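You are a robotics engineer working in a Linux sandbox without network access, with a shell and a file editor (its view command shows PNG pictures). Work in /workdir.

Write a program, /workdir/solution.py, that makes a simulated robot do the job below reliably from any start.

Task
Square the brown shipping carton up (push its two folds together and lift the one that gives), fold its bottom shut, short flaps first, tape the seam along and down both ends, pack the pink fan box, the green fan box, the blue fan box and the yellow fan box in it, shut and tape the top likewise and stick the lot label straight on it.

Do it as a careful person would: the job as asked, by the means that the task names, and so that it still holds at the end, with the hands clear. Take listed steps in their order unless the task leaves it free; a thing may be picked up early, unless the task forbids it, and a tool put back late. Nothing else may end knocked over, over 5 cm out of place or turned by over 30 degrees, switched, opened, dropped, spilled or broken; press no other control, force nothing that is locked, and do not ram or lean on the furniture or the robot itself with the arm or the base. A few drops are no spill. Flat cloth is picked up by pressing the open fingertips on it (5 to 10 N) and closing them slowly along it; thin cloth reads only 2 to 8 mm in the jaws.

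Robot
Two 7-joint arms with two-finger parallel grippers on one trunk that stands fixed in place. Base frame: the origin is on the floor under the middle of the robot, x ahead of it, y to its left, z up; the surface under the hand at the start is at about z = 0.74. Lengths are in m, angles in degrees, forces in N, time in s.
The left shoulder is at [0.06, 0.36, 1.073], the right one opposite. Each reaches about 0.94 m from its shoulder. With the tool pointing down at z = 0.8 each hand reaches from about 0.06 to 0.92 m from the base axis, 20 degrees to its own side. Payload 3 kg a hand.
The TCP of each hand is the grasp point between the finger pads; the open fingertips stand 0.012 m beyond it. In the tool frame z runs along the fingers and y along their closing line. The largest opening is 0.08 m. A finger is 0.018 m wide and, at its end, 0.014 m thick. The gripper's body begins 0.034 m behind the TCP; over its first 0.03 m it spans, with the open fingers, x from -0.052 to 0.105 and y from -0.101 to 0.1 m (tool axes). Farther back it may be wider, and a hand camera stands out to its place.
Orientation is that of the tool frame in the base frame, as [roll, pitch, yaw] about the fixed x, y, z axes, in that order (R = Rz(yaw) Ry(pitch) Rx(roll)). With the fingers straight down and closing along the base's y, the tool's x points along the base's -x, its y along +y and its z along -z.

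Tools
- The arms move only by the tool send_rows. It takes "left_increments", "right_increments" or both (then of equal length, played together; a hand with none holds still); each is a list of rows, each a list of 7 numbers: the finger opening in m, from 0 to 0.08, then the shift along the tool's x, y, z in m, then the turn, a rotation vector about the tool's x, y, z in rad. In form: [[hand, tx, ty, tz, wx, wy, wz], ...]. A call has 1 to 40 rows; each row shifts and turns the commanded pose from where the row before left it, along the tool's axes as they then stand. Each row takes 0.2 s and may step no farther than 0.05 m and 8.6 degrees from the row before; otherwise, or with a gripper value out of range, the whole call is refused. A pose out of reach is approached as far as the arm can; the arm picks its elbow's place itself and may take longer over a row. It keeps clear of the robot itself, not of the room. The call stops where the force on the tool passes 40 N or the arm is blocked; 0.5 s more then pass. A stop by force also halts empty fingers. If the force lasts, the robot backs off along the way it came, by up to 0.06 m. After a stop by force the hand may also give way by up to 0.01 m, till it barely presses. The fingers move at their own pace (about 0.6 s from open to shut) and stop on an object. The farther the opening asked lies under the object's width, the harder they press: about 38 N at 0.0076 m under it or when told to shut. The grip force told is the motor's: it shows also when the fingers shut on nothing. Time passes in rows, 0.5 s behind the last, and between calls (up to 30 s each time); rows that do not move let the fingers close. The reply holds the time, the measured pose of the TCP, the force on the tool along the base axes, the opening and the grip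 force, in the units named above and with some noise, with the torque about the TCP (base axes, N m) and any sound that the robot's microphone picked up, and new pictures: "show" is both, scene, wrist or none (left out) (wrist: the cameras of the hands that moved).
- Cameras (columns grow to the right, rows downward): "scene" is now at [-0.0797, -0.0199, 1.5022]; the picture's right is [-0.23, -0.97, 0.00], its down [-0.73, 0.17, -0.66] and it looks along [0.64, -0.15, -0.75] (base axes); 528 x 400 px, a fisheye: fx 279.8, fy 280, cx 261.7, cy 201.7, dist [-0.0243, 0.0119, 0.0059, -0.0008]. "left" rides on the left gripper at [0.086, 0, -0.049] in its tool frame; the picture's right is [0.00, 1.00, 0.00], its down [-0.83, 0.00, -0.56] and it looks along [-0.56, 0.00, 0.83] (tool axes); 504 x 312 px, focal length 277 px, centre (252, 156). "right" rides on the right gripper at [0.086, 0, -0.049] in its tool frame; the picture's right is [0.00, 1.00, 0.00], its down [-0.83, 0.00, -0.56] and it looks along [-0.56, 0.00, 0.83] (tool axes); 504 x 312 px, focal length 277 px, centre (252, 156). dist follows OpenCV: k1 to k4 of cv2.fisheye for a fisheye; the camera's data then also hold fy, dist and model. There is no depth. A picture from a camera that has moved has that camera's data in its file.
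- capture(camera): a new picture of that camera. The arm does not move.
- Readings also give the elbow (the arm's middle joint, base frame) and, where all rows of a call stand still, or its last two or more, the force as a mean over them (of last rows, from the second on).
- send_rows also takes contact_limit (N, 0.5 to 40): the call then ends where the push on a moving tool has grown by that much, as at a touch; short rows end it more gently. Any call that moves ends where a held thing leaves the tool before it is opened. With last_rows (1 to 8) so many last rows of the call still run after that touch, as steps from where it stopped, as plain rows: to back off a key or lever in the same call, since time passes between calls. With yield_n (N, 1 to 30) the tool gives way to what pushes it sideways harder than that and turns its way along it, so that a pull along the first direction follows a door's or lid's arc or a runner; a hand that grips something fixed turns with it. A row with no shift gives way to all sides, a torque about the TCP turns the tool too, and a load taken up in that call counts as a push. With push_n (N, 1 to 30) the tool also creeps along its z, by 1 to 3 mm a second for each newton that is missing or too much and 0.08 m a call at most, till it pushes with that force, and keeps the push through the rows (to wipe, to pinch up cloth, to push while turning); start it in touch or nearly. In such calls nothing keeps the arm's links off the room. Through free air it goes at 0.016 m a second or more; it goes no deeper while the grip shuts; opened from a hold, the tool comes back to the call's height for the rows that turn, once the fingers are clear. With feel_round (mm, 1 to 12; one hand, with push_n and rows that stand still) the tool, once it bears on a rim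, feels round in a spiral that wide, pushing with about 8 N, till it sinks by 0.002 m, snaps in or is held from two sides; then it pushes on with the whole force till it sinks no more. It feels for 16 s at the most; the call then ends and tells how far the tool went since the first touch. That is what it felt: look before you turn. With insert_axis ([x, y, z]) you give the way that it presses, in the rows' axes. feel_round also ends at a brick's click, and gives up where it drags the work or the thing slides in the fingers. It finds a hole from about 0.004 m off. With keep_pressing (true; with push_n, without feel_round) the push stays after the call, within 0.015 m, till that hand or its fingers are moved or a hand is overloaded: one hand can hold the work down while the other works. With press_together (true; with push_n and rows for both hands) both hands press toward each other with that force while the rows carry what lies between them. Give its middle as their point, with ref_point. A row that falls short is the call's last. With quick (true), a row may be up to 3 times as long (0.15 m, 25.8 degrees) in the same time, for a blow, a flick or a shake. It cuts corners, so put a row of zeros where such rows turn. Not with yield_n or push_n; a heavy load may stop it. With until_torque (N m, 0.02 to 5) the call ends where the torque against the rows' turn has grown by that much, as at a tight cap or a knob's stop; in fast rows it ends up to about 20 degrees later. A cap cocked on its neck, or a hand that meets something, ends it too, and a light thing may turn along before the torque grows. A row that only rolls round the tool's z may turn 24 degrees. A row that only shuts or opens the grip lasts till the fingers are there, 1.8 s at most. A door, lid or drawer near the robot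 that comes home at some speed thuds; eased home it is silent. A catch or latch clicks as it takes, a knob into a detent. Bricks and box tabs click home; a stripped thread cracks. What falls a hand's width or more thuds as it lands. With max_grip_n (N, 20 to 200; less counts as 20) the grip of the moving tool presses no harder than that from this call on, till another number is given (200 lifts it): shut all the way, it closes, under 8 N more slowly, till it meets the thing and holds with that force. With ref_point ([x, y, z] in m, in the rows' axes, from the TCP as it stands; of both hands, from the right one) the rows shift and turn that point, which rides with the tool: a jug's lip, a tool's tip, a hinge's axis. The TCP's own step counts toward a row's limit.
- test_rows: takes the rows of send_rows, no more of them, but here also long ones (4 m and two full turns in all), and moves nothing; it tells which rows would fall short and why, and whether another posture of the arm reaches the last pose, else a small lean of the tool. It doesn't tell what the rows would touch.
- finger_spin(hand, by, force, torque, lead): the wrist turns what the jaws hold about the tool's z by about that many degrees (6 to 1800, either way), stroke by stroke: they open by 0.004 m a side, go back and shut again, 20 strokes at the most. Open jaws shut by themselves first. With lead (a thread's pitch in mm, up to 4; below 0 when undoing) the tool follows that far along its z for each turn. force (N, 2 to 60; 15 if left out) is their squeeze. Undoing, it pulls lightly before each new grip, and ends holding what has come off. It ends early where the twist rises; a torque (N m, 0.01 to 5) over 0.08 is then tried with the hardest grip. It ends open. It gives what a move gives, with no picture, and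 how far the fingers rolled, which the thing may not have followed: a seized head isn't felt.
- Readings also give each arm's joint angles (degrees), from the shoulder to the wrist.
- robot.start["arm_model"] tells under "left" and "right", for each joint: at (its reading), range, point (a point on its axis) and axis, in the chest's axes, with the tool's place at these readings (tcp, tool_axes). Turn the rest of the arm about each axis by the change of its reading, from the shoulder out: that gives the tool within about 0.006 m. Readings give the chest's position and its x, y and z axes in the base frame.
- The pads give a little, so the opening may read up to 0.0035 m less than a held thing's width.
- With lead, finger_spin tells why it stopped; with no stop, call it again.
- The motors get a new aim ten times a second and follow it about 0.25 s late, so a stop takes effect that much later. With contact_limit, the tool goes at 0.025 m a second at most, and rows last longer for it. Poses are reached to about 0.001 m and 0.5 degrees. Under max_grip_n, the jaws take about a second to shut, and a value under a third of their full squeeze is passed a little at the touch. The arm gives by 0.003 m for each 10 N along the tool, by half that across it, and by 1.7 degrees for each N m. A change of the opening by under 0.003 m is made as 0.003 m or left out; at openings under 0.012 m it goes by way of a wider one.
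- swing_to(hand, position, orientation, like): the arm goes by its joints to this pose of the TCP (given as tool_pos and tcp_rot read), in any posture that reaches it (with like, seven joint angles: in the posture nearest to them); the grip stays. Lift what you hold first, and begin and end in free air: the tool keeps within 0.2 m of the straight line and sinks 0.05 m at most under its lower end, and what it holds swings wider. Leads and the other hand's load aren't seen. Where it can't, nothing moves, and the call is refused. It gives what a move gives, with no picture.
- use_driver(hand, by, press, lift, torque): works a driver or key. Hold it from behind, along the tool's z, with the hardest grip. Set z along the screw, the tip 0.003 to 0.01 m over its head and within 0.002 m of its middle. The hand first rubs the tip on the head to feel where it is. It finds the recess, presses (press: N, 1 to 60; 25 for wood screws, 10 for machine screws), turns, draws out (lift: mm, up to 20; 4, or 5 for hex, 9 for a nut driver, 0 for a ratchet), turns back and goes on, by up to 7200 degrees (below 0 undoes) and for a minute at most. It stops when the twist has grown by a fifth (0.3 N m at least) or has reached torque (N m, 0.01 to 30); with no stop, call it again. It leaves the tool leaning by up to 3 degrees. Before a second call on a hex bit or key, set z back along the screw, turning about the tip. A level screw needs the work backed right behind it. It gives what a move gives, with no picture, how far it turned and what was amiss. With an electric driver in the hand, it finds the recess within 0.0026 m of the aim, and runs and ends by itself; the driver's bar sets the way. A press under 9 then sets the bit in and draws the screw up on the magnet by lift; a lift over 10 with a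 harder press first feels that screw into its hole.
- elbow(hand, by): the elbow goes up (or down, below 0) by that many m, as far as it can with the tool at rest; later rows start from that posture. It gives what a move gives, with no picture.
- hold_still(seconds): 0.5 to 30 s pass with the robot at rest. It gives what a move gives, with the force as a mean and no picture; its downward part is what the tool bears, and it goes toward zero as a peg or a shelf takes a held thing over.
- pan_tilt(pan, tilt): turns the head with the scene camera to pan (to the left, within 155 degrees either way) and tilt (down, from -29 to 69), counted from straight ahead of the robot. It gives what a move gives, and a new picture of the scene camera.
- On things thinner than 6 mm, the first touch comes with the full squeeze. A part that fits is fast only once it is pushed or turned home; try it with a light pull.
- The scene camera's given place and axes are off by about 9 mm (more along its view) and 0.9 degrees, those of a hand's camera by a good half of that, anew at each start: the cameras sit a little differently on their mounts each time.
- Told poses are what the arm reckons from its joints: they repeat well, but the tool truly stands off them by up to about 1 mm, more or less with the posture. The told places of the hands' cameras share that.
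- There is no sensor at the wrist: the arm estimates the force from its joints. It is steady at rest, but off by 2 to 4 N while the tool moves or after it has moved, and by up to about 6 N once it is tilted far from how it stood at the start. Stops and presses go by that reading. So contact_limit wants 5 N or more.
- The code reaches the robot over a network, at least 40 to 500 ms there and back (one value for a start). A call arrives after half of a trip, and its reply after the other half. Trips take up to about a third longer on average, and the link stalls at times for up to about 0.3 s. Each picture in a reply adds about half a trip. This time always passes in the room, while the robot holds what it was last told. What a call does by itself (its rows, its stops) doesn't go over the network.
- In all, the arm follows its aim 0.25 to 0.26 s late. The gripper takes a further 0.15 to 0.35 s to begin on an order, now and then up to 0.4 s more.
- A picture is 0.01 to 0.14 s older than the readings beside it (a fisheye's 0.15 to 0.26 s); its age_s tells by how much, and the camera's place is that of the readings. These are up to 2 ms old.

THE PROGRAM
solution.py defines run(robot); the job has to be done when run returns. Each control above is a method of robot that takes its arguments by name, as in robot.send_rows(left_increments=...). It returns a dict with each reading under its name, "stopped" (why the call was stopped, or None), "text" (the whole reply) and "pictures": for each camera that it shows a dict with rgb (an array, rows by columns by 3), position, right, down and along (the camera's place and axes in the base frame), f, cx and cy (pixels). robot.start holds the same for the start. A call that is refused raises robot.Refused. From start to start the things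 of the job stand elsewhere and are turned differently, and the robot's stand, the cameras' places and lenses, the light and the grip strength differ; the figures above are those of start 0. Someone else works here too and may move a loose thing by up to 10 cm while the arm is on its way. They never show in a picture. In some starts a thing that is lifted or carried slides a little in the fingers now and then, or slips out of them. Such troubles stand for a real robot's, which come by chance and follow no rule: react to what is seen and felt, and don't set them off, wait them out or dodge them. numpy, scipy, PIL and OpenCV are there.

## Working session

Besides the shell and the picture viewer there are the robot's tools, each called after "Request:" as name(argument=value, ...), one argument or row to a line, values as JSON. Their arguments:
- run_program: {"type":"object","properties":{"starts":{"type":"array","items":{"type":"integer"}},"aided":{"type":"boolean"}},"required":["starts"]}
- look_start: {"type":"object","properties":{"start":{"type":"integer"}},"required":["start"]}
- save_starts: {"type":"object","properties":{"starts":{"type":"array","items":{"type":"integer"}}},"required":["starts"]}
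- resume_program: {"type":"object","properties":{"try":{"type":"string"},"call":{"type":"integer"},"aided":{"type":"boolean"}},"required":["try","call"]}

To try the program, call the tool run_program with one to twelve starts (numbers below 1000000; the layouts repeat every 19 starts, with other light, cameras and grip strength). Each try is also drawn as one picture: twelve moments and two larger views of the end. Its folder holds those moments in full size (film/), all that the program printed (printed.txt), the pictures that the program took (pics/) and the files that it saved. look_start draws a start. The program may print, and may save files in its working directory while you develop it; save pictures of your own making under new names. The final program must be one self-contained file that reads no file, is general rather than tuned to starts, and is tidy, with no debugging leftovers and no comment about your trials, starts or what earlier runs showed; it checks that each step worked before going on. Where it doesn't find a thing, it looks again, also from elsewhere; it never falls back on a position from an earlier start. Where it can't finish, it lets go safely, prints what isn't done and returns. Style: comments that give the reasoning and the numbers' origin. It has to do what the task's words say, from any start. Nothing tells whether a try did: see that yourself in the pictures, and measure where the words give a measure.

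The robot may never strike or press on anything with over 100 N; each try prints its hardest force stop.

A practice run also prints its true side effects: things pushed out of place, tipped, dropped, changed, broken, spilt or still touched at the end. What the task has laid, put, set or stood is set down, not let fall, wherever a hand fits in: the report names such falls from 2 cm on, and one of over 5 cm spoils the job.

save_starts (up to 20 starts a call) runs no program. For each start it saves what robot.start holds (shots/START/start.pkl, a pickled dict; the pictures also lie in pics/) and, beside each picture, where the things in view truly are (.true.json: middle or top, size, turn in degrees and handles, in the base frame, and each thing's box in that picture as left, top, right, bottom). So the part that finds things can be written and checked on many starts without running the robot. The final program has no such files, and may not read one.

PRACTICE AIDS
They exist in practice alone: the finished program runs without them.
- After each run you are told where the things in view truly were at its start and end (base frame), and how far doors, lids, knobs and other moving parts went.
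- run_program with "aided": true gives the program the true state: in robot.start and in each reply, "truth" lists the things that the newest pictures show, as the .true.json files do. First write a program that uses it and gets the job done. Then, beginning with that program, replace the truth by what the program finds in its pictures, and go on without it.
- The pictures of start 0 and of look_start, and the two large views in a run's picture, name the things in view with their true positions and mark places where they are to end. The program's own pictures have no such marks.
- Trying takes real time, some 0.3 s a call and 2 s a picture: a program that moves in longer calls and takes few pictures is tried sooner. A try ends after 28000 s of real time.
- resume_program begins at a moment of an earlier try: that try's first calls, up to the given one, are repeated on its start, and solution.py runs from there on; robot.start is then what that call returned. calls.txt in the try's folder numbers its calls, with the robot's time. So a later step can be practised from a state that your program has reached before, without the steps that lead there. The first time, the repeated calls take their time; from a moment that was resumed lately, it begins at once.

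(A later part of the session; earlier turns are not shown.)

```bash
cd /workdir && cat src/f_plan.py
```

```text
# ---------------------------------------------------------------- planning where to work
# A `block` (spot, low corner, high corner) is something to keep clear of. A trial gives a score: 1 or more is at ease,
# 0 or less is impossible.

ROOM, MARGIN = 0.012, 8  # distance from things and from a joint's limit that count as at ease


def feeder_blocks(label):
    return [(label, (-0.028, -0.062, TABLE), (0.087, 0.062, LABEL_Z)), (label, (*-LABEL_HALF, 0.808), (*LABEL_HALF, LABEL_Z))]


def leaflet_blocks(leaflet):
    return [(leaflet, (0.026 * i, -0.21, TABLE), (0.2, 0.21, TABLE + 0.053 * (i + 1))) for i in range(5)]


def gun_blocks(gun):
    return [(gun, (-0.153, -0.028, TABLE), (0, -0.004, 0.785)), (gun, (-0.02, -0.045, TABLE), (0.092, 0.066, 0.798)),
            (gun, (0.06, -0.064, TABLE), (0.156, 0.02, 0.798))]


def table_block(table):
    return table, (0, -TABLE_WIDTH, 0.7), (1, 0, TABLE - 0.002)


def box_block(box):
    return box, (*-BOX_HALF[:2], TABLE), (*BOX_HALF[:2], TABLE + 2 * BOX_HALF[2])


def carton_block(spot, stance, top=None):
    if stance is None:
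        return spot, (-FLAT_HALF_LENGTH, -FLAT_HALF_WIDTH, TABLE), (FLAT_HALF_LENGTH, FLAT_HALF_WIDTH, TABLE + 0.013)
    half_width = HALF_WALL + FLAP if stance.on_wall else HALF_WIDTH
    top = top or stance.height + (HALF_WIDTH if stance.on_wall else HALF_WALL + FLAP)
    return spot, (-HALF_LENGTH, -half_width, TABLE), (HALF_LENGTH, half_width, top)


def gap(spheres, blocks):
    least = 1.0
    for spot, low, high in blocks:
        local = (spheres[:, :3] - [spot[0], spot[1], 0]) @ rot(Z, spot[2])
        beyond = np.maximum(low - local, local - high)
        least = min(least, (np.linalg.norm(np.maximum(beyond, 0), axis=1) + np.minimum(beyond.max(1), 0) - spheres[:, 3]).min())
    return least


def rims(quads):
    """Points along the edges of quads, as spheres without size."""
    points = quads[:, :, None] + (np.roll(quads, -1, 1) - quads)[:, :, None] * np.arange(8)[:, None] / 8
    return np.pad(points.reshape(-1, 3), ((0, 0), (0, 1)))


def filled(use):
    """The spheres that a use of space fills, and the ease of reaching it. A use is (hand, pose) or spheres."""
    if isinstance(use, np.ndarray):
        return use, 1
    hand, pose = use
    joints, margin = posture(hand, pose.position, pose.R)
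    spheres = hand_spheres(pose.position, pose.R, 0.08 if pose.opening is None else pose.opening)
    # With the hand's back nearer than 0.29 to the shoulder's axis, the elbow folds to its limit on the way down.
    ease = min(margin / MARGIN, (math.dist(pose.carrying(-TOOL_LENGTH * Z)[:2], SHOULDER[hand][:2]) - 0.28) / 0.02)
    return spheres if joints is None else np.concatenate([spheres, arm_spheres(hand, joints)]), ease


def trials(uses, blocks, room=ROOM):
    for use in uses:
        spheres, ease = filled(use)
        yield min(ease, gap(spheres, blocks) / room)


class NoRoom(Trouble):
    """No candidate passes its trials."""


def best_of(candidates, tried, what, least=0.0):
    """The first candidate that is at ease in all its trials, or else the one whose worst trial is best."""
    best, best_score = None, least
    for candidate in candidates:
        score = 1
        for trial in tried(candidate):
            score = min(score, trial)
            if score <= best_score:
                break
        else:
            best, best_score = candidate, score
            if score == 1:
                break
    if best is None:
        raise NoRoom(f"there is no room for {what}")
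    return best


def depth_on(table, point):
    """How far a point lies inside the table's front and left edges."""
    ahead, left, _ = (np.append(point[:2], 0) - axes(table)[0]) @ rot(Z, table[2])
    return min(ahead, -left)


def turn_uses(turn, start, goal, tilt):
    first, last = turn_grips(turn, start, goal)
    for hand, side in SIDE.items():
        for half in (0.118, 0.145):
            yield hand, at_end(side, last, goal[2], 0, half, tilt)
            yield hand, at_end(side, first, start[2], -90, half)
        yield hand, at_end(side, np.append(last[:2], CLEAR_Z), goal[2], 0, 0.19)
        yield hand, at_end(side, np.append(first[:2], CLEAR_Z), start[2], -90, 0.19)
    for stance, spot in ((turn.before, start), (turn.after, goal)):
        yield rims(made_up(stance, spot).quads())


def work_uses(work):
    """The outermost poses of all that is done at the work spot, but for the label."""
    for side in (-1, 1):
        yield "left", inside(work, 0.783, side * 0.027, roll=side * 13, opening=0.066)
        yield "left", inside(work, 0.88, side * 0.014, roll=side * 13, opening=0.066)
    yield "left", inside(work, 1.0, 0)
    for turn, following in zip(TURNS[::-1], TURNS[-2::-1]):
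        yield from turn_uses(turn, landing(following, work), landing(turn, work), turn.tilt)
    for hand, side in SIDE.items():
        yield hand, at_corner(side, work, 0.024, -0.008, 0.023, -43, 0.02)
        yield hand, at_corner(side, work, 0.024, 0.004, 0.045, -7, 0.064, True)
        yield hand, at_corner(side, work, -0.015, 0.05, 0.023, -25)
        yield hand, on_short_flap(side, work, -0.02, 0.17)
        for stance in LEVELS:
            yield hand, on_long_flap(side, work, stance, 0, off=0.02).moved(Z * 0.1)
            yield hand, on_long_flap(side, work, stance, 84, 0.047)
    yield from showing(work).items()
    for stance in LEVELS:
        for pose in (holding(work, stance, -0.075, 90), holding(work, stance, 0.06, 90), standing_by(work, stance)):
            yield "left", pose
        for pose in gun_approach(work, stance, NOMINAL_HOLD) + gun_turning(work, NOMINAL_HOLD):
            yield "right", pose
        yield "right", rolling(work, stance, NOMINAL_HOLD, -0.114, ON_SEAM, -55)
        for turn in (0, 180):
            for pose in up_the_end(shifted(work, 0, 0, turn), stance, NOMINAL_HOLD, 30)[1::4]:
                yield "right", pose


def nose_use(work):
    """The gun's nose and roll where the top strips begin."""
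    middle, e, _ = axes(work, LEVELS[UPRIGHT][2] - CLIMB[0][0])
    return np.array([(*(middle + side * e * out + Z * up), radius) for side in (1, -1)
                     for out, up, radius in ((0.17, 0.02, 0.04), (0.22, 0.1, 0.056))])


def flat_rims(spot):
    return rims(place(FLAT_CARTON[[5, 17]], spot))


def squaring_uses(spot, work):
    yield flat_rims(spot)
    for (hand, side), key in itertools.product(SIDE.items(), ((RAISED, 0.002), (0, -0.008))):
        yield hand, raising(side, spot, *key)
    yield "right", leaning_over(spot, 135)
    tube = shifted(spot, lower_wall(RAISED))
    yield from turn_uses(TURNS[0], tube, work, TURNS[0].tilt)
    yield rims(made_up(TUBE, shifted(tube, 0.075), skew=-45).quads())


def spots_near(spot, table, depths, lefts, headings, per_degree):
    """Spots at some depths on the table, the nearest to a wished one first."""
    spots = [np.array([table[0] + depth - (y - table[1]) * math.tan(math.radians(table[2])), y, angle])
             for depth in depths for y in lefts for angle in headings]
    return sorted(spots, key=lambda other: np.linalg.norm((other - spot) * [1, 1, per_degree]))


def plan_work(table, label, blocks):
    """Where the carton is folded, packed and taped. Turned a little to the right, both arms reach round it best."""
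    def tried(work):
        yield (depth_on(table, work) - 0.089) / 0.02
        yield gap(nose_use(work), feeder_blocks(label)) / ROOM
        yield from trials(work_uses(work), blocks)

    spots = spots_near((0.52, -0.2, 70), table, np.arange(0.11, 0.22, 0.02), np.arange(-0.26, -0.03, 0.02), range(65, 91, 5), 0.005)
    return best_of(spots, tried, "the work")


def drag_uses(start, goal, top, offset=(0, 0)):
    return [use for share in (0, 1, 0.5) for use in dragging(start, goal, share, top, offset).items()]


def plan_press(start, goal, table, blocks):
    """The offset nearest to the flat carton's middle at which both hands reach it all the way."""
    def tried(offset):
        uses = drag_uses(start, goal, TABLE, offset)
        for _, pose in uses[:2]:
            yield ([FLAT_HALF_LENGTH, FLAT_HALF_WIDTH] - abs((pose.position - axes(start)[0]) @ rot(Z, start[2]))[:2]).min() / 0.035
        yield min(depth_on(table, pose.position) for _, pose in uses) / 0.03
        yield from trials(uses, blocks)

    offsets = itertools.product(np.arange(-5, 6) * 0.025, np.arange(-4, 5) * 0.025)
    return best_of(sorted(offsets, key=np.linalg.norm), tried, "the hands on the flat carton")


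def plan_drag(start, goal, table, blocks):
    """The spots through which the flat carton is dragged: straight, or by way of one where it has room to turn."""
    leeway = min(ROOM, gap(flat_rims(start), blocks) - 0.002)

    def tried(way):
        for a, b in zip(way, way[1:]):
            for share in np.linspace(0.1, 1, 10):
                yield (gap(flat_rims(a + (b - a) * share), blocks) - leeway) / 0.002 + 1
                yield min(depth_on(table, pose.position) for pose in dragging(a, b, share, TABLE).values()) / 0.03

    turning = [shifted((*start[:2], 0), x, y, start[2]) for x in np.arange(-0.16, 0.1, 0.02) for y in np.arange(-0.1, 0.11, 0.02)]
    turning.sort(key=lambda via: np.linalg.norm((via - start)[:2]) + np.linalg.norm((via - goal)[:2]))
    return best_of([[start, goal]] + [[start, via, goal] for via in turning], tried, "dragging the carton")


def plan_squaring(flat, work, table, blocks):
    """The spot nearest to the flat carton at which it can be squared up and then taken between the hands."""
    def tried(spot):
        yield (depth_on(table, spot) - 0.08) / 0.02
        yield from trials(squaring_uses(spot, work), blocks)

    spots = spots_near(flat, table, np.arange(0.1, 0.26, 0.02), np.arange(-0.36, 0, 0.02), range(65, 101, 5), 0.002)
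    return best_of([flat, *spots] if 65 <= flat[2] <= 100 else spots, tried, "squaring the carton")


def plan_labelling(carton, label, table, blocks):
    """The spot nearest to the shut carton at which it leaves the hand room to come at the label."""
    def tried(spot):
        yield (depth_on(table, spot) - 0.085) / 0.02
        yield gap(rims(made_up(UPRIGHT, spot, (90,) * 4).quads()), blocks) / ROOM
        if spot is not carton:
            yield from trials(drag_uses(carton, spot, LEVELS[UPRIGHT][2]), blocks)
        yield from trials([("left", peeling(label, pulled, 0.04)) for pulled in (-0.035, 0)], [carton_block(spot, UPRIGHT, 0.845)], 0.04)
        yield from trials([("left", laying(spot, 0.042, 0.18)), ("left", laying(spot, 0.032, 0.035)),
                           ("left", laying(spot, 0.09, 0.04)), ("right", dabbing(spot, -0.052, 0))], blocks)

    spots = spots_near(carton, table, np.arange(0.105, 0.24, 0.02), np.arange(-0.44, 0.2, 0.02), [carton[2]], 0)
    return best_of([carton, *spots], tried, "labelling the carton")


def grip_trials(box, grip, blocks):
    pose = on_box(box, grip)
    yield from trials([("left", pose), ("left", pose.raised(0.92))], blocks + [box_block(box)], 0.008)
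    yield gap(rims(place(FAN_BOX, box) + Z * 0.05), blocks) / 0.002  # it may lie under the label


def plan_grip(box, grips, blocks):
    return best_of(grips, lambda grip: grip_trials(box, grip, blocks), "the fingers at a fan box", least=0.45)


def plan_slide(box, table, blocks):
    """For a box that the fingers cannot get round: a fingertip's pose on it, and a shift that brings it into the open."""
    leeway = min(0.004, gap(rims(place(FAN_BOX, box)), blocks) - 0.002)

    def tried(shift):
        for share in (1, 0.25, 0.5, 0.75):
            yield (gap(rims(place(FAN_BOX, box + shift * share)), blocks) - leeway) / 0.002 + 1
        yield min(depth_on(table, corner) for corner in place(FAN_BOX[4], box + shift)) / 0.02
        yield max(min(grip_trials(box + shift, grip, blocks)) for grip in OTHER_GRIPS[:8])

    shift = best_of([heading(a) * way for way in (0.03, 0.05, 0.07, 0.1) for a in range(0, 360, 20)], tried, "sliding a fan box")
    poses = [tip_at(np.append(box[:2], 0.775), down(yaw, lean), 0.0) for lean in (0, 15) for yaw in range(0, 360, 30)]
    return best_of(poses, lambda pose: trials([("left", pose), ("left", pose.moved(shift))], blocks, 0.008), "a finger on a fan box"), shift


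def plan_box_place(box, grip, taken, table, blocks):
    """A place for a box that is clear of the spheres `taken` and where it can be picked up for packing."""
    def tried(spot):
        yield min(depth_on(table, corner) for corner in place(FAN_BOX[4], spot)) / 0.02
        yield gap(taken, [box_block(spot)]) / 0.03
        yield gap(rims(place(FAN_BOX, spot)), blocks) / 0.045
        yield from grip_trials(spot, grip, blocks)
        yield from grip_trials(spot, PACKING_GRIPS[grip[0] // 180], blocks)

    spots = [np.array([x, y, angle + grip[0]]) for x in np.arange(0.36, 0.82, 0.03) for y in np.arange(-0.1, 0.5, 0.03)
             for angle in (0, 90, -90, 180)]
    spots.sort(key=lambda spot: np.linalg.norm((spot - box)[:2]) + 0.0005 * abs(wrap(spot[2] - box[2])))
    return best_of(spots, tried, "a box")


def righting_uses(way):
    first = way[0].opened(0.05)
    return [("right", pose) for pose in (first, first.moved(-0.08 * first.R[:, 2]), *way[3::3])]


def rightings(gun):
    """The ways to stand a fallen gun on its nose, the most upright grip first."""
    return sorted((righting(gun, pitch) for pitch in range(0, 171, 10)), key=lambda way: way[0].R[2, 2])


def righting_trials(way, table, blocks):
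    yield -way[0].R[2, 2] / cosd(45)
    yield from trials(righting_uses(way), [*blocks, table_block(table)], 0.008)


def plan_righting(gun, table, blocks):
    return best_of(rightings(gun), partial(righting_trials, table=table, blocks=blocks), "the fingers at the tape gun", least=0.8)


def on_edge(gun):
    return abs(gun.R[2, 2]) < 0.5


def gap_to_gun(spheres, gun, parts=slice(None)):
    """For a gun that lies any way up; its parts are handle, roll and nose."""
    return gap(np.column_stack([(spheres[:, :3] - gun.position) @ gun.R + Z * GUN_Z, spheres[:, 3]]), gun_blocks((0, 0, 0))[parts])


def plan_laying_over(gun, home, table, blocks):
    """For a gun on edge: the hand's poses to take it by its roll and to let it down on its side."""
    def coming(pose):
        return trials([("right", pose.moved(way)) for way in (0, -0.08 * pose.R[:, 2], Z * 0.15)], [*blocks, table_block(table)], 0.008)

    def tried_grip(pose):
        yield gap_to_gun(hand_spheres(*pose), gun, slice(0, 3, 2)) / 0.005
        yield from coming(pose)

    def hand_on(leaning_gun):
        return Pose(leaning_gun.carrying((first.position - gun.position) @ gun.R), leaning_gun.R @ gun.R.T @ first.R, 0.0)

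    def tried_place(leaning_gun):
        yield gap(rims(leaning_gun.carrying(GUN)), blocks) / 0.04
        yield depth_on(table, leaning_gun.carrying(ROLL)) / 0.12
        yield from coming(hand_on(leaning_gun).opened(0.08))

    grips = [astride_roll(gun, flip, lean) for lean in (0, 20, -20, 40, -40) for flip in (1, -1)]
    first = best_of(grips, tried_grip, "the fingers at the tape gun", least=0.5)
    spots = spots_near(home, table, np.arange(0.14, 0.27, 0.04), home[1] + np.arange(-1, 4) * 0.04, home[2] + np.arange(-180, 180, 30), 0.002)
    return first, hand_on(best_of([laid_over(gun, spot) for spot in (home, *spots)], tried_place, "the tape gun", least=0.5))


def carrying_uses(spot, stance, tilt):
    for (hand, side), (lift, half) in itertools.product(SIDE.items(), ((0, 0.145), (0, CLASPED), (0.1, 0.16))):
        yield hand, at_end(side, axes(spot, stance.height + CARRY_UP + lift)[0], spot[2], 0, half, tilt)


def plan_making_way(gun, carton, stance, table, blocks):
    """Where to carry the carton to get at a gun that has fallen beside it, and the hands' tilt that clears the gun."""
    uses = [rims(gun.carrying(GUN)) + [0, 0, 0, 0.08]] if on_edge(gun) else righting_uses(plan_righting(gun, table, blocks))

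    def tried_tilt(tilt):
        return [min(ease, gap_to_gun(spheres, gun) / 0.01) for spheres, ease in map(filled, carrying_uses(carton, stance, tilt))]

    def tried(spot):
        yield (depth_on(table, spot) - 0.089) / 0.02
        for share in (1, 0.3, 0.6):
            yield gap(rims(made_up(stance, carton + (spot - carton) * share).quads()), blocks) / ROOM
        yield from trials(uses, [carton_block(spot, stance)], 0.025)
        yield from trials(carrying_uses(spot, stance, tilt), blocks)

    tilt = best_of((25, 35, 45), tried_tilt, "the hands at the carton", least=0.3)
    spots = spots_near(carton, table, np.arange(0.11, 0.2, 0.02), carton[1] + np.arange(0.04, 0.28, 0.02), [carton[2]], 0)
    return best_of(spots, tried, "the carton", least=0.3), tilt


def plan_shove(gun, table, blocks):
    """For a fallen gun that cannot be gripped: the open fingers' pose beside its roll, and their way that pushes it free.

    One that stands on edge is pushed sideways at the top, which lays it over.
    """
    roll, body = gun.carrying(ROLL), rims(gun.carrying(GUN))
    leeway = min(0.004, gap(body, blocks) - 0.004)
    tip = np.append(roll[:2], roll[2] + 0.025 if on_edge(gun) else TABLE + 0.018)

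    def beside(angle, yaw, lean):
        poses = [tip_at(tip - heading(angle) * out, down(angle + yaw, lean), 0.035) for out in np.arange(0.04, 0.22, 0.01)]
        return next((pose for pose in poses if min(gap_to_gun(hand_spheres(*pose.moved(Z * up)), gun) for up in (0, 0.04)) > 0.01), poses[-1])

    def tried(candidate):
        pose, shift, travel = candidate
        yield depth_on(table, roll + shift) / 0.1
        for share in (1, 0.25, 0.5, 0.75):
            yield (gap(body + np.append(shift * share, 0), blocks) - leeway) / 0.004 + 1
        yield from trials([("right", pose.moved(way)) for way in (0, Z * 0.1, travel)], blocks, 0.008)
        if on_edge(gun):
            yield (abs(unit(shift) @ gun.R[:, 2]) - 0.65) / 0.3
        else:
            yield max(min(righting_trials(way, table, blocks)) for way in rightings(gun.moved(shift))[:5])

    starts = [(beside(angle, *hand), heading(angle)) for hand in itertools.product((0, 180), (0, 25, -25)) for angle in range(0, 360, 20)]
    # The fingers come down up to 0.04 short of the gun.
    candidates = [(pose, ahead * way, ahead * (way + 0.04)) for way in (0.07, 0.11, 0.15) for pose, ahead in starts]
    return best_of(candidates, tried, "the fingers at the tape gun")[::2]
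```

```bash
cd /workdir && cat src/b_vision.py && sed -n 1,251p src/d_things.py | grep -n "def \|^[A-Z_]* *=" 
```

```text
# ---------------------------------------------------------------- pictures
# Hue, its tolerance and the least saturation of each colour, after the grey table has been made neutral.

COLOURS = {"card": (28, 10, 0.25), "gun": (15, 23, 0.62), "red": (2, 12, 0.62), "pink": (-18, 12, 0.2),
           "green": (139, 25, 0.18), "blue": (-152, 20, 0.22), "yellow": (49, 9, 0.33)}


def brightness_and_chroma(rgb):
    r, g, b = np.moveaxis(rgb, -1, 0)
    return (r + g + b) / 3, (r - (g + b) / 2) + 0.866j * (g - b)


class Camera:
    """What is learned about a camera: its colour cast and how it really sits on its mount."""

    def __init__(self, name):
        self.cast = None
        self.error = np.zeros(6)  # shift (m) and rotation vector (rad), in the camera's own axes
        self.spread = np.repeat([0.009, 0.016] if name == "scene" else [0.005, 0.009], 3)


class Picture:
    def __init__(self, camera, data, spheres=()):
        self.camera, self.data = camera, data
        self.told_axes = Rotation.from_matrix(np.column_stack([data["right"], data["down"], data["along"]]))
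        rgb = cv2.GaussianBlur(data["rgb"].astype(np.float32), (0, 0), 0.7)
        bright, chroma = brightness_and_chroma(rgb)
        grey = (abs(chroma) < 0.2 * bright) & (bright > 40) & (bright < 230)
        if camera.cast is None:
            camera.cast = np.median(rgb[grey] / bright[grey][:, None], 0)
        self.bright, self.chroma = brightness_and_chroma(rgb / camera.cast)
        self.clear = np.ones(bright.shape, np.uint8)
        self.hide(spheres)
        # Light and dark are judged against the table within the arms' reach.
        ahead = grid((0, 0, 0), np.arange(0.5, 0.76, 0.01), np.arange(-0.6, 0.26, 0.01), TABLE)
        levels = self.sample(bright, ahead)[self.sample(grey * self.clear, ahead) > 0.99]
        self.grey_level = float(np.median(levels if len(levels) > 100 else bright))

    def pose(self):
        error = self.camera.error
        return (self.data["position"] + self.told_axes.apply(error[:3]),
                (self.told_axes * Rotation.from_rotvec(error[3:])).as_matrix())

    def project(self, points):
        position, R = self.pose()
        x, y, z = np.moveaxis((points - position) @ R, -1, 0)
        d = self.data
        if d.get("model") == "fisheye":
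            radius = np.maximum(np.hypot(x, y), 1e-9)
            angle = np.arctan2(radius, z)
            scale = angle * np.polyval([*d["dist"][::-1], 1], angle ** 2) / radius
        else:
            scale = 1 / np.maximum(z, 0.005)
        return np.stack([d["cx"] + d["f"] * x * scale, d["cy"] + d.get("fy", d["f"]) * y * scale], -1)

    def hide(self, spheres):
        """Marks what the robot's spheres cover, with a seam of a quarter of their radius."""
        position, R = self.pose()
        circle = np.array([heading(a) for a in range(0, 360, 30)])
        for *centre, radius in spheres:
            sight = centre - position
            if np.linalg.norm(sight) > 2 * radius and unit(sight) @ R[:, 2] > 0.3:
                rim = centre + (1.25 * radius + 0.003) * circle @ frame(unit(sight), Z + 0.3 * X).T
                cv2.fillConvexPoly(self.clear, np.int32(self.project(rim)), 0)

    def mask(self, colour):
        if colour in COLOURS:
            hue, tolerance, saturation = COLOURS[colour]
            turned = self.chroma * np.exp(-1j * math.radians(hue))
            return (abs(np.angle(turned, deg=True)) < tolerance) & (turned.real > saturation * self.bright + 2)
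        low, high = {"dark": (0, 0.55), "table": (0.6, 1.4), "white": (1.5, 99)}[colour]
        level = self.bright / self.grey_level
        return (level > low) & (level < high) & (abs(self.chroma) < 0.2 * self.bright + 12 * (colour == "dark"))

    def signal(self, colour):
        """How much of a colour a pixel holds. It is linear in the pixel, so a blurred edge lies at half height."""
        if colour == "white":
            return self.bright
        hue, tolerance, _ = COLOURS[colour]
        turned = self.chroma * np.exp(-1j * math.radians(hue))
        off_hue = np.maximum(abs(turned.imag) - sind(tolerance) * turned.real, 0)
        return np.maximum(turned.real - 4 * off_hue, 0)

    def silhouette(self, quads):
        rims = quads[:, :, None] + (np.roll(quads, -1, 1) - quads)[:, :, None] * np.arange(3)[:, None] / 3
        image = np.zeros(self.clear.shape, np.uint8)
        for rim in np.int32(np.round(self.project(rims.reshape(len(quads), -1, 3)) * 8)):
            cv2.fillPoly(image, [rim], 1, shift=3)
        return image

    def sample(self, image, points):
        return pixels(image, self.project(points))


def pixels(image, uv):
    flat = np.float32(uv).reshape(-1, uv.shape[-2], 2)
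    return cv2.remap(np.float32(image), flat, None, cv2.INTER_LINEAR).reshape(uv.shape[:-1])


# ---------------------------------------------------------------- fitting shapes to pictures

class Thing:
    """A shape of known size: `shape(values)` gives its quads. The first three values are mostly its spot."""

    def __init__(self, colour, shape, values=(0, 0, 0), spread=(0.05, 0.05, 20)):
        self.colour, self.shape = colour, shape
        self.values, self.spread = np.array(values, float), np.array(spread, float)
        self.match, self.evidence = 0.0, 0

    @property
    def spot(self):
        return self.values[:3].copy()

    def quads(self):
        return self.shape(self.values)


def outline(thing, picture, reach):
    """Looks for the thing's edge across its modelled outline, up to `reach` (m) to either side.

    Gives the number of outline points in view, and for those where an edge was found: their place in the model
    (corner, next corner, share of the way), the outward direction and the edge's pixel.
    """
    corners = thing.quads()
    first = np.arange(corners.size // 3)
    second = np.roll(first.reshape(-1, 4), -1, 1).ravel()
    silhouette, corners = picture.silhouette(corners), corners.reshape(-1, 3)
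    _, once = np.unique(np.round(corners[first] + corners[second], 5), axis=0, return_index=True)
    counts = np.ceil(np.linalg.norm(corners[first] - corners[second], axis=1)[once] / 0.008).astype(int)
    first, second = np.repeat(first[once], counts), np.repeat(second[once], counts)
    share = np.concatenate([(np.arange(n) + 0.5) / n for n in counts if n])[:, None]
    points = corners[first] * (1 - share) + corners[second] * share
    uv = picture.project(points)
    along = picture.project(points + 0.01 * (corners[second] - corners[first])) - uv
    normal = along[:, ::-1] * [1, -1] / (np.linalg.norm(along, axis=1, keepdims=True) + 1e-9)
    sides = pixels(silhouette, uv[:, None] + normal[:, None] * [[-1.8], [1.8]])
    normal *= np.sign(sides[:, :1] - sides[:, 1:])
    in_view = pixels(picture.clear, uv[:, None] + normal[:, None] * [[-4], [4]]).min(1) > 0.99
    keep = np.flatnonzero((abs(sides[:, 0] - sides[:, 1]) > 0.9) & in_view)
    if not len(keep):
        return 0, None
    span = max(2.0, reach * picture.data["f"] / np.linalg.norm(points[keep].mean(0) - picture.data["position"]))
    steps = np.arange(-math.ceil(span) - 3, math.ceil(span) + 3.1, 0.5)
    line = uv[keep, None] + normal[keep, None] * steps[:, None]
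    profile = pixels(picture.signal(thing.colour), line)
    inside, outside = profile[:, :-12], profile[:, 12:]
    is_edge = ((pixels(picture.mask(thing.colour), line)[:, 2:-10] > 0.5) & (pixels(picture.clear, line)[:, 12:] > 0.99)
               & (outside < (0.75 if thing.colour == "white" else 0.4) * inside))
    strength = (profile[:, 4:-8] - profile[:, 8:-4]) * is_edge * (1 - 0.5 * (steps[6:-6] / steps[-1]) ** 2)
    best = strength.argmax(1)
    found = (strength.max(1) > 3) & (best > 0) & (best < strength.shape[1] - 1)
    # The edge is the centroid of the fall within 2.5 pixels of its steepest place.
    window = best[:, None] + np.arange(1, 12)
    fall = np.maximum(-np.diff(np.take_along_axis(profile, window, 1)), 0) ** 2 + 1e-9
    offset = ((steps[window[:, :-1]] + 0.25) * fall).sum(1) / fall.sum(1)
    seen, keep = len(keep), keep[found]
    edge = uv[keep] + normal[keep] * offset[found, None]
    return seen, (first[keep], second[keep], share[keep], normal[keep], edge)


def fit(things, pictures, reaches=(0.02, 0.008, 0.004), cameras=()):
    """Moves the things, and the given cameras on their mounts, till the outlines lie on the pictures' edges.

    Afterwards a thing's `match` is the share of its outline in view that lies on an edge.
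    """
    parts = [thing.values for thing in things] + [camera.error for camera in cameras]
    spread = np.concatenate([owner.spread for owner in (*things, *cameras)])
    expected = np.concatenate([thing.values for thing in things] + [np.zeros(6) for _ in cameras])

    def misses(thing, views):
        corners, result = thing.quads().reshape(-1, 3), [np.zeros(0)]
        for picture, (_, edges) in zip(pictures, views):
            if edges:
                first, second, share, normal, edge = edges
                uv = picture.project(corners[first] * (1 - share) + corners[second] * share)
                result.append(((uv - edge) * normal).sum(1))
        return np.concatenate(result)

    def residuals(scaled, scale):
        values = expected + scaled * spread
        for part, new in zip(parts, np.split(values, np.cumsum([len(part) for part in parts])[:-1])):
            part[:] = new
        miss = np.concatenate([misses(thing, views) for thing, views in zip(things, outlines)])
        return np.concatenate([np.sign(miss) * np.sqrt(np.log1p((miss / scale) ** 2)) * scale, scaled])

    for reach in reaches:
        outlines = [[outline(thing, picture, reach) for picture in pictures] for thing in things]
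        scale = max(0.7, 150 * reach)  # pixels beyond which an edge is taken for a stray one
        start = (np.concatenate(parts) - expected) / spread
        residuals(least_squares(residuals, start, args=(scale,), max_nfev=12, ftol=1e-4).x, scale)
    for thing, views in zip(things, outlines):
        # An edge counts within 1.7 pixels, or within 0.0015 m from close up.
        sharpness = max(picture.data["f"] / np.linalg.norm(thing.quads().mean((0, 1)) - picture.data["position"]) for picture in pictures)
        thing.evidence = int((abs(misses(thing, views)) < max(1.7, 0.0015 * sharpness)).sum())
        thing.match = thing.evidence / max(1, sum(seen for seen, _ in views))


def climb(score, guesses, steps):
    """From the best of some guesses to better values, one at a time and by ever smaller steps."""
    best = max(guesses, key=score)
    moves = np.array([step * move for step, move in zip(steps, np.eye(len(best))) if step])
    for size in (1, 0.5, 0.25):
        for _ in range(12):
            better = max([best, *(best + moves * size), *(best - moves * size)], key=score)
            if better is best:
                break
            best = better
    return best


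def search(thing, pictures, guesses, steps=(0.02, 0.02, 10), mask=None, within=1):
    """Gives a thing the values whose silhouettes cover most of its colour. A guess may leave out the last values."""
    gains = [np.where(picture.mask(thing.colour) if mask is None else mask, 1, -0.6).astype(np.float32) * (picture.clear * within)
             for picture in pictures]

    def score(values):
        quads = thing.shape(values)
        return sum(cv2.sumElems(cv2.copyTo(gain, picture.silhouette(quads)))[0] for picture, gain in zip(pictures, gains))

    thing.values[:] = climb(score, [np.concatenate([guess, thing.values[len(guess):]]) for guess in guesses], steps)
5:TABLE_WIDTH = 1.24
9:CREASE = 0.035  # the upper layer's middle crease lies this far from the flat carton's middle, towards e
10:BOX_HALF = np.array([0.065, 0.0225, 0.019])
11:BOX_COLOURS = ("pink", "green", "blue", "yellow")
14:FLAT_CARTON = np.concatenate([
19:SHUT_CARTON = cuboid((-HALF_LENGTH, -FLAP, -2 * HALF_WALL), (HALF_LENGTH, FLAP, 0))  # under its top face
20:FAN_BOX = cuboid(-BOX_HALF, BOX_HALF) + Z * (TABLE + BOX_HALF[2])
22:LABEL = cuboid((*-LABEL_HALF, LABEL_Z), (*LABEL_HALF, LABEL_Z))[4:5]
23:FEEDER = cuboid((-0.028, -0.06, TABLE), (0.085, 0.06, LABEL_Z))
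25:LEAFLET = np.array([[(0, -0.21, TABLE), (0, 0.21, TABLE), (0.13, 0.21, 1.005), (0.13, -0.21, 1.005)]])
27:ROLL = np.array([0.036, 0.0105, 0])
28:GUN = np.concatenate([cuboid((-0.152, -0.0258, -0.015), (-0.0265, -0.0062, 0.015)), drum(*ROLL[:2], 0.054, -0.024, 0.024),
30:GUN_Z = 0.769
32:HUB = drum(*ROLL[:2], 0.035, 0.024, 0.024)[24::2]
33:PLATE = np.array([[(-0.038, -0.033, -0.029), (-0.038, 0.022, -0.029), (0.068, 0.022, -0.029), (0.15, -0.055, -0.029)]])
36:def lying(colour, quads, spot=(0, 0, 0)):
40:def carried(colour, quads, pose, holding, values, spread):
42:    def shape(values):
60:def carton_quads(stance, values):
82:def made_up(stance, spot, flaps=(0, 0, 0, 0), skew=0):
88:def find_table(picture):
96:    def front(angle):
111:def find(thing, picture, table, area, height, headings, depth=0.6):
129:def find_box(colour, picture, table):
133:def find_gun(picture, table):
142:def without_tape(pictures, spot, top):
150:def find_gun_part(pictures, table):
157:def find_fallen_gun(pictures, part):
159:    def turned(angles):
162:    def gun_frame(values):
165:    def gains(picture):
171:    def score(values):
183:    def guesses(attitude):
196:def find_label(picture, table):
210:def find_leaflet(picture, table):
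218:def find_flat_carton(picture, table):
222:def crease_side(spot, pictures):
234:def bare_parts(spot, top, leg, pictures):
244:    def taped(point, normal, picture):
```

```bash
cd /workdir && sed -n 84,135p src/d_things.py; cat dbg.py; cat dev.py; cat gl.sh lq.sh st.sh; grep -n "def dragging" -A14 src/e_poses.py; grep -n "def at_end" -A14 src/e_poses.py; grep -n "CARRY_UP\|^UPRIGHT\|^TUBE\|^LEVELS\|^TURNS" src/*.py
```

```text
# ---------------------------------------------------------------- finding them on the table

def find_table(picture):
    """The table's near left corner and its heading away from the robot.

    In front, the grey top ends in a dark band; on the left it ends where anything else begins.
    """
    top, dark = picture.mask("table") * picture.clear, (picture.bright < 0.5 * picture.grey_level) * picture.clear
    offsets = np.arange(0.15, 0.7, 0.002)

    def front(angle):
        points = grid((0, 0, angle), offsets, np.arange(-0.7, 0.3, 0.01), TABLE)
        both = picture.sample(top, points)[6:] * picture.sample(dark, points)[:-6]
        return np.convolve(both.sum(1), np.ones(5) / 5, "same")

    scores = {angle: front(angle) for angle in np.arange(-15, 15.1, 0.5)}
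    angle = max(scores, key=lambda a: scores[a].max())
    if scores[angle].max() < 20:
        raise Trouble("the table's edge was not found")
    near = offsets[scores[angle].argmax() + 3]
    share = picture.sample(top, grid((0, 0, angle), near + np.arange(0.03, 0.4, 0.01), offsets, TABLE)).mean(0)
    left = offsets[np.cumsum(share - 0.3).argmax()]
    return np.array([*place([near, left, 0], (0, 0, angle))[:2], angle])


def find(thing, picture, table, area, height, headings, depth=0.6):
    """Searches the table for a thing, starting at each patch of its colour that has about its `area` (m^2)."""
    cell = 0.004
    along, across = np.arange(0, depth, cell), np.arange(-TABLE_WIDTH, -0.005, cell)
    top = grid(table, along, across, TABLE)
    on_table = np.zeros_like(picture.clear)
    cv2.fillPoly(on_table, [np.int32(picture.project(np.concatenate([top[0], top[:, -1], top[-1, ::-1], top[::-1, 0]])))], 1)
    points = grid(table, along, across, height)
    patches = np.uint8(picture.sample(picture.mask(thing.colour) * picture.clear * on_table, points) > 0.5)
    patches = cv2.morphologyEx(patches, cv2.MORPH_CLOSE, np.ones((3, 3), np.uint8))
    count, labels, stats, _ = cv2.connectedComponentsWithStats(patches)
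    middles = [points[labels == i].mean(0)[:2] for i in range(1, count) if stats[i, cv2.CC_STAT_AREA] * cell ** 2 > 0.2 * area]
    if not middles:
        raise Trouble(f"nothing {thing.colour} was found on the table")
    search(thing, [picture], [(*middle, angle) for middle in middles for angle in headings], within=on_table)
    return thing


def find_box(colour, picture, table):
    return find(lying(colour, FAN_BOX), picture, table, 0.008, 0.77, range(0, 180, 20))


def find_gun(picture, table):
    """The roll alone does not tell the heading, so the search starts all round it."""
    gun = find(lying("gun", GUN + Z * GUN_Z), picture, table, 0.012, GUN_Z, range(0, 360, 30))


# ---- development only
import sys, pickle, os, base64, traceback, time
np.set_printoptions(precision=4, suppress=True, linewidth=200)
_log = None
def LOG(*a):
    print(*a, file=_log, flush=True)
_n = [0]
def _wrap(cls, name):
    def deco(f):
        orig = getattr(cls, name); setattr(cls, name, lambda self, *a, **k: f(orig, self, *a, **k))
    return deco
def _truth(rig):
    t = rig.readings.get('truth') or []
    return {x['name']: x for x in (t['things'] if isinstance(t, dict) else t)}
_T = {}; _P = [0]
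@_wrap(Rig, 'picture')
def _(orig, self, name):
    p = orig(self, name); R = self.readings
    tag = f"p{_n[0]:03d}_{name}"; _n[0] += 1
    pickle.dump(dict(name=name, data=p.data, joints={h: self.joints(h) for h in HANDS}, opening={h: self.opening(h) for h in HANDS},
                     pose={h: tuple(self.pose(h)) for h in HANDS}, truth=R.get('truth'), clock=R['clock'],
                     cams={n: (c.cast, c.error.copy()) for n, c in self.cameras.items()}), open(tag + '.pkl', 'wb'))
    _P[0] = self.pose('right'); p.tag = tag; _T.update(_truth(self))
    return p
@_wrap(Rig, 'call')
def _(orig, self, control, **k):
    try: r = orig(self, control, **k)
    except Refused as e:
        LOG('  REFUSED', control, e); raise
    if control != 'capture':
        fr = [f for f in traceback.extract_stack() if f.name not in ('_', '<lambda>', '<genexpr>', 'move', 'go', 'swing', 'call', 'grip', 'wait')][-2:]
        hs = [h for h in HANDS if h + '_increments' in k or k.get('hand') == h or control == 'hold_still']
        LOG(f"  {r['clock']:.1f} {control[:5]} {fr[0].name}>{fr[1].name}:{fr[1].lineno}", *[f"{h[0].upper()} {np.round(r[h + '_tool_pos'], 3)} F{np.round(r[h + '_contact_force']).astype(int)} o{r[h + '_opening']:.3f} J{np.round(r[h + '_joint angles']).astype(int)}" for h in hs],
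            str(r.get('heard', ''))[:90], ('G%.0f' % r[hs[0] + '_finger_force']) if hs and 'max_grip_n' in k else '', 'STOP ' + r['stopped'] if r['stopped'] else '', *[f'SHORT {key} {r[key]}' for key in r if 'out of reach' in key])
        if control == 'swing_to':
            h = k['hand']; d = np.linalg.norm(r[h + '_elbow'] - arm_points(h, k["like"])[0]); u = unlike(self.joints(h), np.array(k['like']))
            if d > 0.04 or u > 30: LOG('     ODD elbow', round(d, 2), 'unlike', round(u), 'like', np.round(k['like']).astype(int))
        if SNAP and any(w in fr[0].name + fr[1].name for w in SNAP):
            keep = dict(self.readings); c = self.robot.capture(camera='scene'); t = {x['name']: x for x in c.get('truth') or []}; self.readings = keep
            cv2.imwrite(f"s{r['clock']:06.1f}.png", c['pictures']['scene']['rgb'][:, :, ::-1]); T = t.get('brown shipping carton', {})
            LOG('     SNAP', T.get('centre'), T.get('yaw'), *[f"{''.join(w[0] for w in n[22:].split())}={x['now']:.0f}" for n, x in sorted(t.items()) if 'now' in x and n.split()[-1] == 'flap' and n.split()[3] in ('front', 'back') and x['now'] > 10 and abs(x['now'] - 90) > 0.7])
    return r
SNAP = ()
_fit = fit
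def fit(things, pictures, *a, **k):
    _fit(things, pictures, *a, **k)
    for t in things:
        name = {'card': 'brown shipping carton', 'gun': 'red tape gun', 'white': 'lot label'}.get(t.colour, t.colour + ' fan box'); T = _T.get(name, {})
        extra = ' '.join(f"{''.join(w[0] for w in n[22:].split())}={x['now']}" for n, x in sorted(_T.items()) if 'now' in x and t.colour == 'card')
        if t.colour == 'gun' and len(t.values) == 3 and t.spread[0] > 1 and T:
            P = _P[0]; c, h = (np.array(T['centre']) - P.position) @ P.R, (np.array(T['handles'][0]) - P.position) @ P.R
            a = math.degrees(math.atan2((c - h)[2], -(c - h)[0])); m = -(rot(Y, -a) @ down(0) @ c)
            extra = f'TRUEHOLD {a:.1f} {m[0]:.4f} {m[2]:.4f}'
        LOG('FIT', t.colour, [getattr(p, 'tag', '')[:6] for p in pictures][:3], t.values.round(4), f'm{t.match:.2f} n{t.evidence}', '| true', T.get('centre'), T.get('yaw'), T.get('tilt'), extra)
@_wrap(Job, 'let_go')
def _(orig, self):
    LOG('LETGO', traceback.format_exc().strip().splitlines()[-1][-200:], [f'{f.name}:{f.lineno}' for f in traceback.extract_tb(sys.exc_info()[2])][1:4]); orig(self)
def run(robot):
    global _log
    _log = open('log.txt', 'w')
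    job = Job(robot); steps = job.steps(); first = 0
    if RESUME:
        first, state, cams, aims = pickle.loads(base64.b64decode(RESUME))
        job.__dict__.update(state); job.gun_home = job.gun if job.gun_home is None else job.gun_home; job.stance = job.stance and Stance(*job.stance)
        for n, (cast, error) in cams.items(): job.rig.cameras[n].cast, job.rig.cameras[n].error = cast, error
        for h in HANDS: job.rig.aim[h] = job.rig.aim[h].opened(aims[h])
    for i, (name, step) in enumerate(steps):
        if i < first: continue
        pickle.dump((job.rig.readings['clock'], (i, {k: tuple(v) if isinstance(v, Stance) else v for k, v in job.__dict__.items() if k not in ("rig", "pictures", "put_back")}, {n: (c.cast, c.error) for n, c in job.rig.cameras.items()}, {h: job.rig.aim[h].opening for h in HANDS})), open(f'state{i}.pkl', 'wb'))
        if i >= UNTIL: break
        LOG('STEP', i, name, job.rig.readings['clock'], 'cpu', round(time.process_time()), 'carton', job.carton, 'work', job.work)
        try: job.attempt(step) if hasattr(job, 'attempt') else step()
        except Trouble as e:
            LOG('TROUBLE', e); print('TROUBLE in', i, name, ':', e)
            return
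    print('all steps done', job.rig.readings['clock'])
def TRUE_ROLLER(job, spot, tag=''):
    rig = job.rig; keep = dict(rig.readings); c = rig.robot.capture(camera='scene'); t = {x['name']: x for x in c.get('truth') or []}
    cv2.imwrite(f"s{keep['clock']:06.1f}.png", c['pictures']['scene']['rgb'][:, :, ::-1])
    if 'red tape gun' not in t: t.update({x['name']: x for x in rig.robot.capture(camera='right').get('truth') or []})
    if 'red tape gun' not in t: return LOG('   gun not seen')
    g = t['red tape gun']; m, e, f = axes(spot, LEVELS[job.stance][2]); C, H = np.array(g['centre']), np.array(g['handles'][0])
    d = C - H; a = math.degrees(math.atan2(d[2], d @ e)) - 10.66; u, v = e * cosd(a) + Z * sind(a), -e * sind(a) + Z * cosd(a)
    side = (d @ f) / 0.093; r = C + 0.1415 * u - 0.0505 * v + f * side * 0.1415 - m; T = t.get('brown shipping carton', {})
    LOG(f'     ROLLER {tag} along {r @ e:.4f} h {r[2]:.4f} across {r @ f:.4f} lean {a + 90:.1f} side {math.degrees(side):.0f}', T.get('centre'), T.get('yaw'), T.get('tilt'))
def TRUE_CARTON(job, tag=''):
    rig = job.rig; c = rig.robot.capture(camera='scene'); t = {x['name']: x for x in c.get('truth') or []}
    cv2.imwrite(f"s{rig.readings['clock']:06.1f}.png", c['pictures']['scene']['rgb'][:, :, ::-1])
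    T = t.get('brown shipping carton')
    if not T: return LOG('   not seen')
    m, e, f = axes(job.carton); d = np.array(T['centre']) - m; off = d @ f
    LOG(f"     CARTON {tag} along {d @ e:.4f} across {off - np.sign(off) * 0.0868:.4f} z {d[2]} yaw {wrap(T['yaw'] - job.carton[2], 180):.1f} tilt {T['tilt']}",
        *[f"{''.join(w[0] for w in n[22:].split())}={x['now']:.1f}" for n, x in sorted(t.items()) if 'now' in x and n.split()[-1] == 'flap' and n.split()[3] in ('front', 'back')])

def TRUE_SPOT(job):
    rig = job.rig; c = rig.robot.capture(camera='scene'); t = {x['name']: x for x in c.get('truth') or []}
    T = t['brown shipping carton']; yaw = job.carton[2] + wrap(T['yaw'] - job.carton[2], 180)
    s = np.array([*T['centre'][:2], yaw]); m, e, f = axes(s)
    sg = np.sign((np.array(T['centre'][:2]) - job.carton[:2]) @ f[:2])
    s[:2] -= f[:2] * sg * 0.0868
    return s
_ffg = find_fallen_gun
def find_fallen_gun(pictures, roll):
    T = _T.get('red tape gun', {})
    try: g = _ffg(pictures, roll)
    except Trouble: LOG('FALLEN not found', roll, T.get('centre')); raise
    LOG('FALLEN', [p.tag for p in pictures][:1], g.position.round(3), 'handle', g.carrying(np.array([-0.0915, -0.0172, 0])).round(3), 'z', g.R[:, 2].round(2), '| true', T.get('centre'), T.get('handles'), T.get('yaw'), T.get('tilt'))
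    return g
_pd = plan_shove
def plan_shove(*a):
    p, s = _pd(*a); LOG('DRAW', p.position.round(3), p.R[:, 2].round(2), s.round(2)); return p, s
_pr = plan_righting
def plan_righting(*a):
    w = _pr(*a); LOG('RIGHT', w[0].position.round(3), w[0].R[:, 2].round(2), w[0].R[:, 0].round(2)); return w
_pm = plan_making_way
def plan_making_way(*a):
    r = _pm(*a); LOG('MAKEWAY', r); return r
#!/usr/bin/env python
"""dev.py [until] [run_dir step]: builds solution.py with the development wrapper"""
import sys,subprocess,pickle,base64,re
subprocess.run('./mk.sh',cwd='/workdir')
a=sys.argv[1:]; until=int(a[0]) if a else 99; res=None
if len(a)>1:
    clock,st=pickle.load(open(f'/workdir/runs/{a[1]}/state{a[2]}.pkl','rb')); res=base64.b64encode(pickle.dumps(st)).decode()
    L=[l.split() for l in open(f'/workdir/runs/{a[1]}/calls.txt') if l[0].isdigit()]
    print('call',min(L,key=lambda l:abs(float(l[1])-clock)),clock)
open('/workdir/solution.py','w').write(open('/workdir/S.py').read()+open('/workdir/dbg.py').read()+f'\nRESUME={res!r}\nUNTIL={until}\nSNAP={tuple(__import__("os").environ.get("SNAP","").split())!r}\n')
#!/bin/bash
for r in runs/$1_*; do echo "== $r"; grep -h "FALLEN\|LETGO\|STOP\|DRAW\|RIGHT\|MAKEWAY\|elbow\|REFUSED\|SHORT\|BACK\|DROP\|TROUBLE" $r/log.txt | grep -v "as much as was asked\|lift_elbow" | sed 's/; the commanded.*//; s/stopped in //; s/(right hand)//; s/the force on the tool //; s/send_ //; s/(the readings.*//; s/ handle \[[^]]*\]//; s/ \[\[[^]]*\]\]//' | uniq | cut -c1-${2:-170} | head -${3:-30}; done
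#!/bin/bash
# lq.sh run step [width]: the log without joints and box fits
./lg.sh $1 $2 400 | sed 's/ J\[[^]]*\]//g; s/ | true/ |/; s/^ //; s/ (the readings.*//' | grep -v "^FIT \(pink\|green\|blue\|yellow\) \['p..._s'\]" | grep -v '^\(File\|~\|\^\|raise\|try\|self\.\|hold =\)' | sed -E 's/ [a-z_]+>/ /; s/\b(bbf|btf|fbf|ftf|lbf|ltf|rbf|rtf|rw|bw)=-?0\.[0-9] //g' | cut -c1-${3:-200}
#!/bin/bash
# st.sh run: one line a start, and the troubles
for r in runs/$1_*; do
  echo "== $r G$(grep -o ' G[0-9]* ' $r/log.txt | tr -d ' G' | sort -n | tail -1) steps: $(grep '^STEP' $r/log.txt | awk '{for(i=1;i<=NF;i++) if($i=="cpu"){printf "%s:%d ", $2, $(i-1)}}')"
  grep -h "LETGO\|TROUBLE\|ODD\|REFUSED\|thud\|crack\|left the tool" $r/log.txt | sed 's/ J\[[^]]*\]//g; s/<run_path>\.//; s/run_path>\.//; s/(the readings.*)//; s/send_ //; s/the commanded pose.*)//' | uniq -c | cut -c5-${2:-190}
done
23:def dragging(start, goal, share, height, offset=(0, 0)):
24-    """Both hands' shut fingers on a carton that is dragged, about a point off its middle; they are abreast half way.
25-
26-    The left hand leans for more reach, and the right one turns its thin side to it.
27-    """
28-    middle = axes(shifted(start + (goal - start) * share, *offset), height)[0]
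29-    across = 80 + (goal[2] - start[2]) * (share - 0.5)
30-    left, right = (middle + side * 0.09 * heading(across) for side in (1, -1))
31-    away = heading(bearing(left - SHOULDER["left"]))
32-    return {"left": tip_at(left, frame(leaning(away, 20), away), 0.0, -EDGE), "right": tip_at(right, down(across), 0.0)}
33-
34-
35-def at_fold(side, spot, along, height, lean, flank):
36-    """A point of the fingers' flank (x, z in the tool's frame) at a fold of the carton; the hand leans to the left."""
37-    middle, e, f = axes(spot, height)
78:def at_end(side, point, azimuth, roll, half, tilt=6):
79-    """Fingertips against an end wall, `half` from the middle. Rolling from -90 to 0 turns the near side up.
80-
81-    The left hand lags by 15 degrees, which lifts the far end of its body over the label feeder.
82-    """
83-    e = heading(azimuth)
84-    up = rot(e, roll - 15 * (side > 0)) @ Z
85-    tilt *= cosd(roll)
86-    R = frame(-side * e * cosd(tilt) - up * sind(tilt), up)
87-    return tip_at(point + side * e * half + up * EDGE, R, 0.02, EDGE)
88-
89-
90-class Turn(NamedTuple):
91-    """A quarter turn: the grip (towards the robot, up) from the carton's middle, and how far beyond the work spot it lands."""
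92-    before: Stance
src/d_things.py:56:TUBE, BOTTOM_UP = Stance(True, 0.8285, False), Stance(False, 0.8765, False)
src/e_poses.py:99:TURNS = (Turn(TUBE, BOTTOM_UP, (0.02, 0.061), 0, 6), Turn(BOTTOM_UP, ON_SIDE, (0.02, 0.0235), 0.043, 6),
src/e_poses.py:102:CLASPED, CARRY_UP = 0.1175, 0.025  # the fingertips' distance and height from the middle of a carton that they carry
src/e_poses.py:116:LEVELS = {BOTTOM_UP: (0.923, 0.927, 0.929), UPRIGHT: (0.841, 0.843, 0.845)}
src/f_plan.py:329:        yield hand, at_end(side, axes(spot, stance.height + CARRY_UP + lift)[0], spot[2], 0, half, tilt)
src/g_job.py:436:        start, height = self.carton, self.stance.height + CARRY_UP
```

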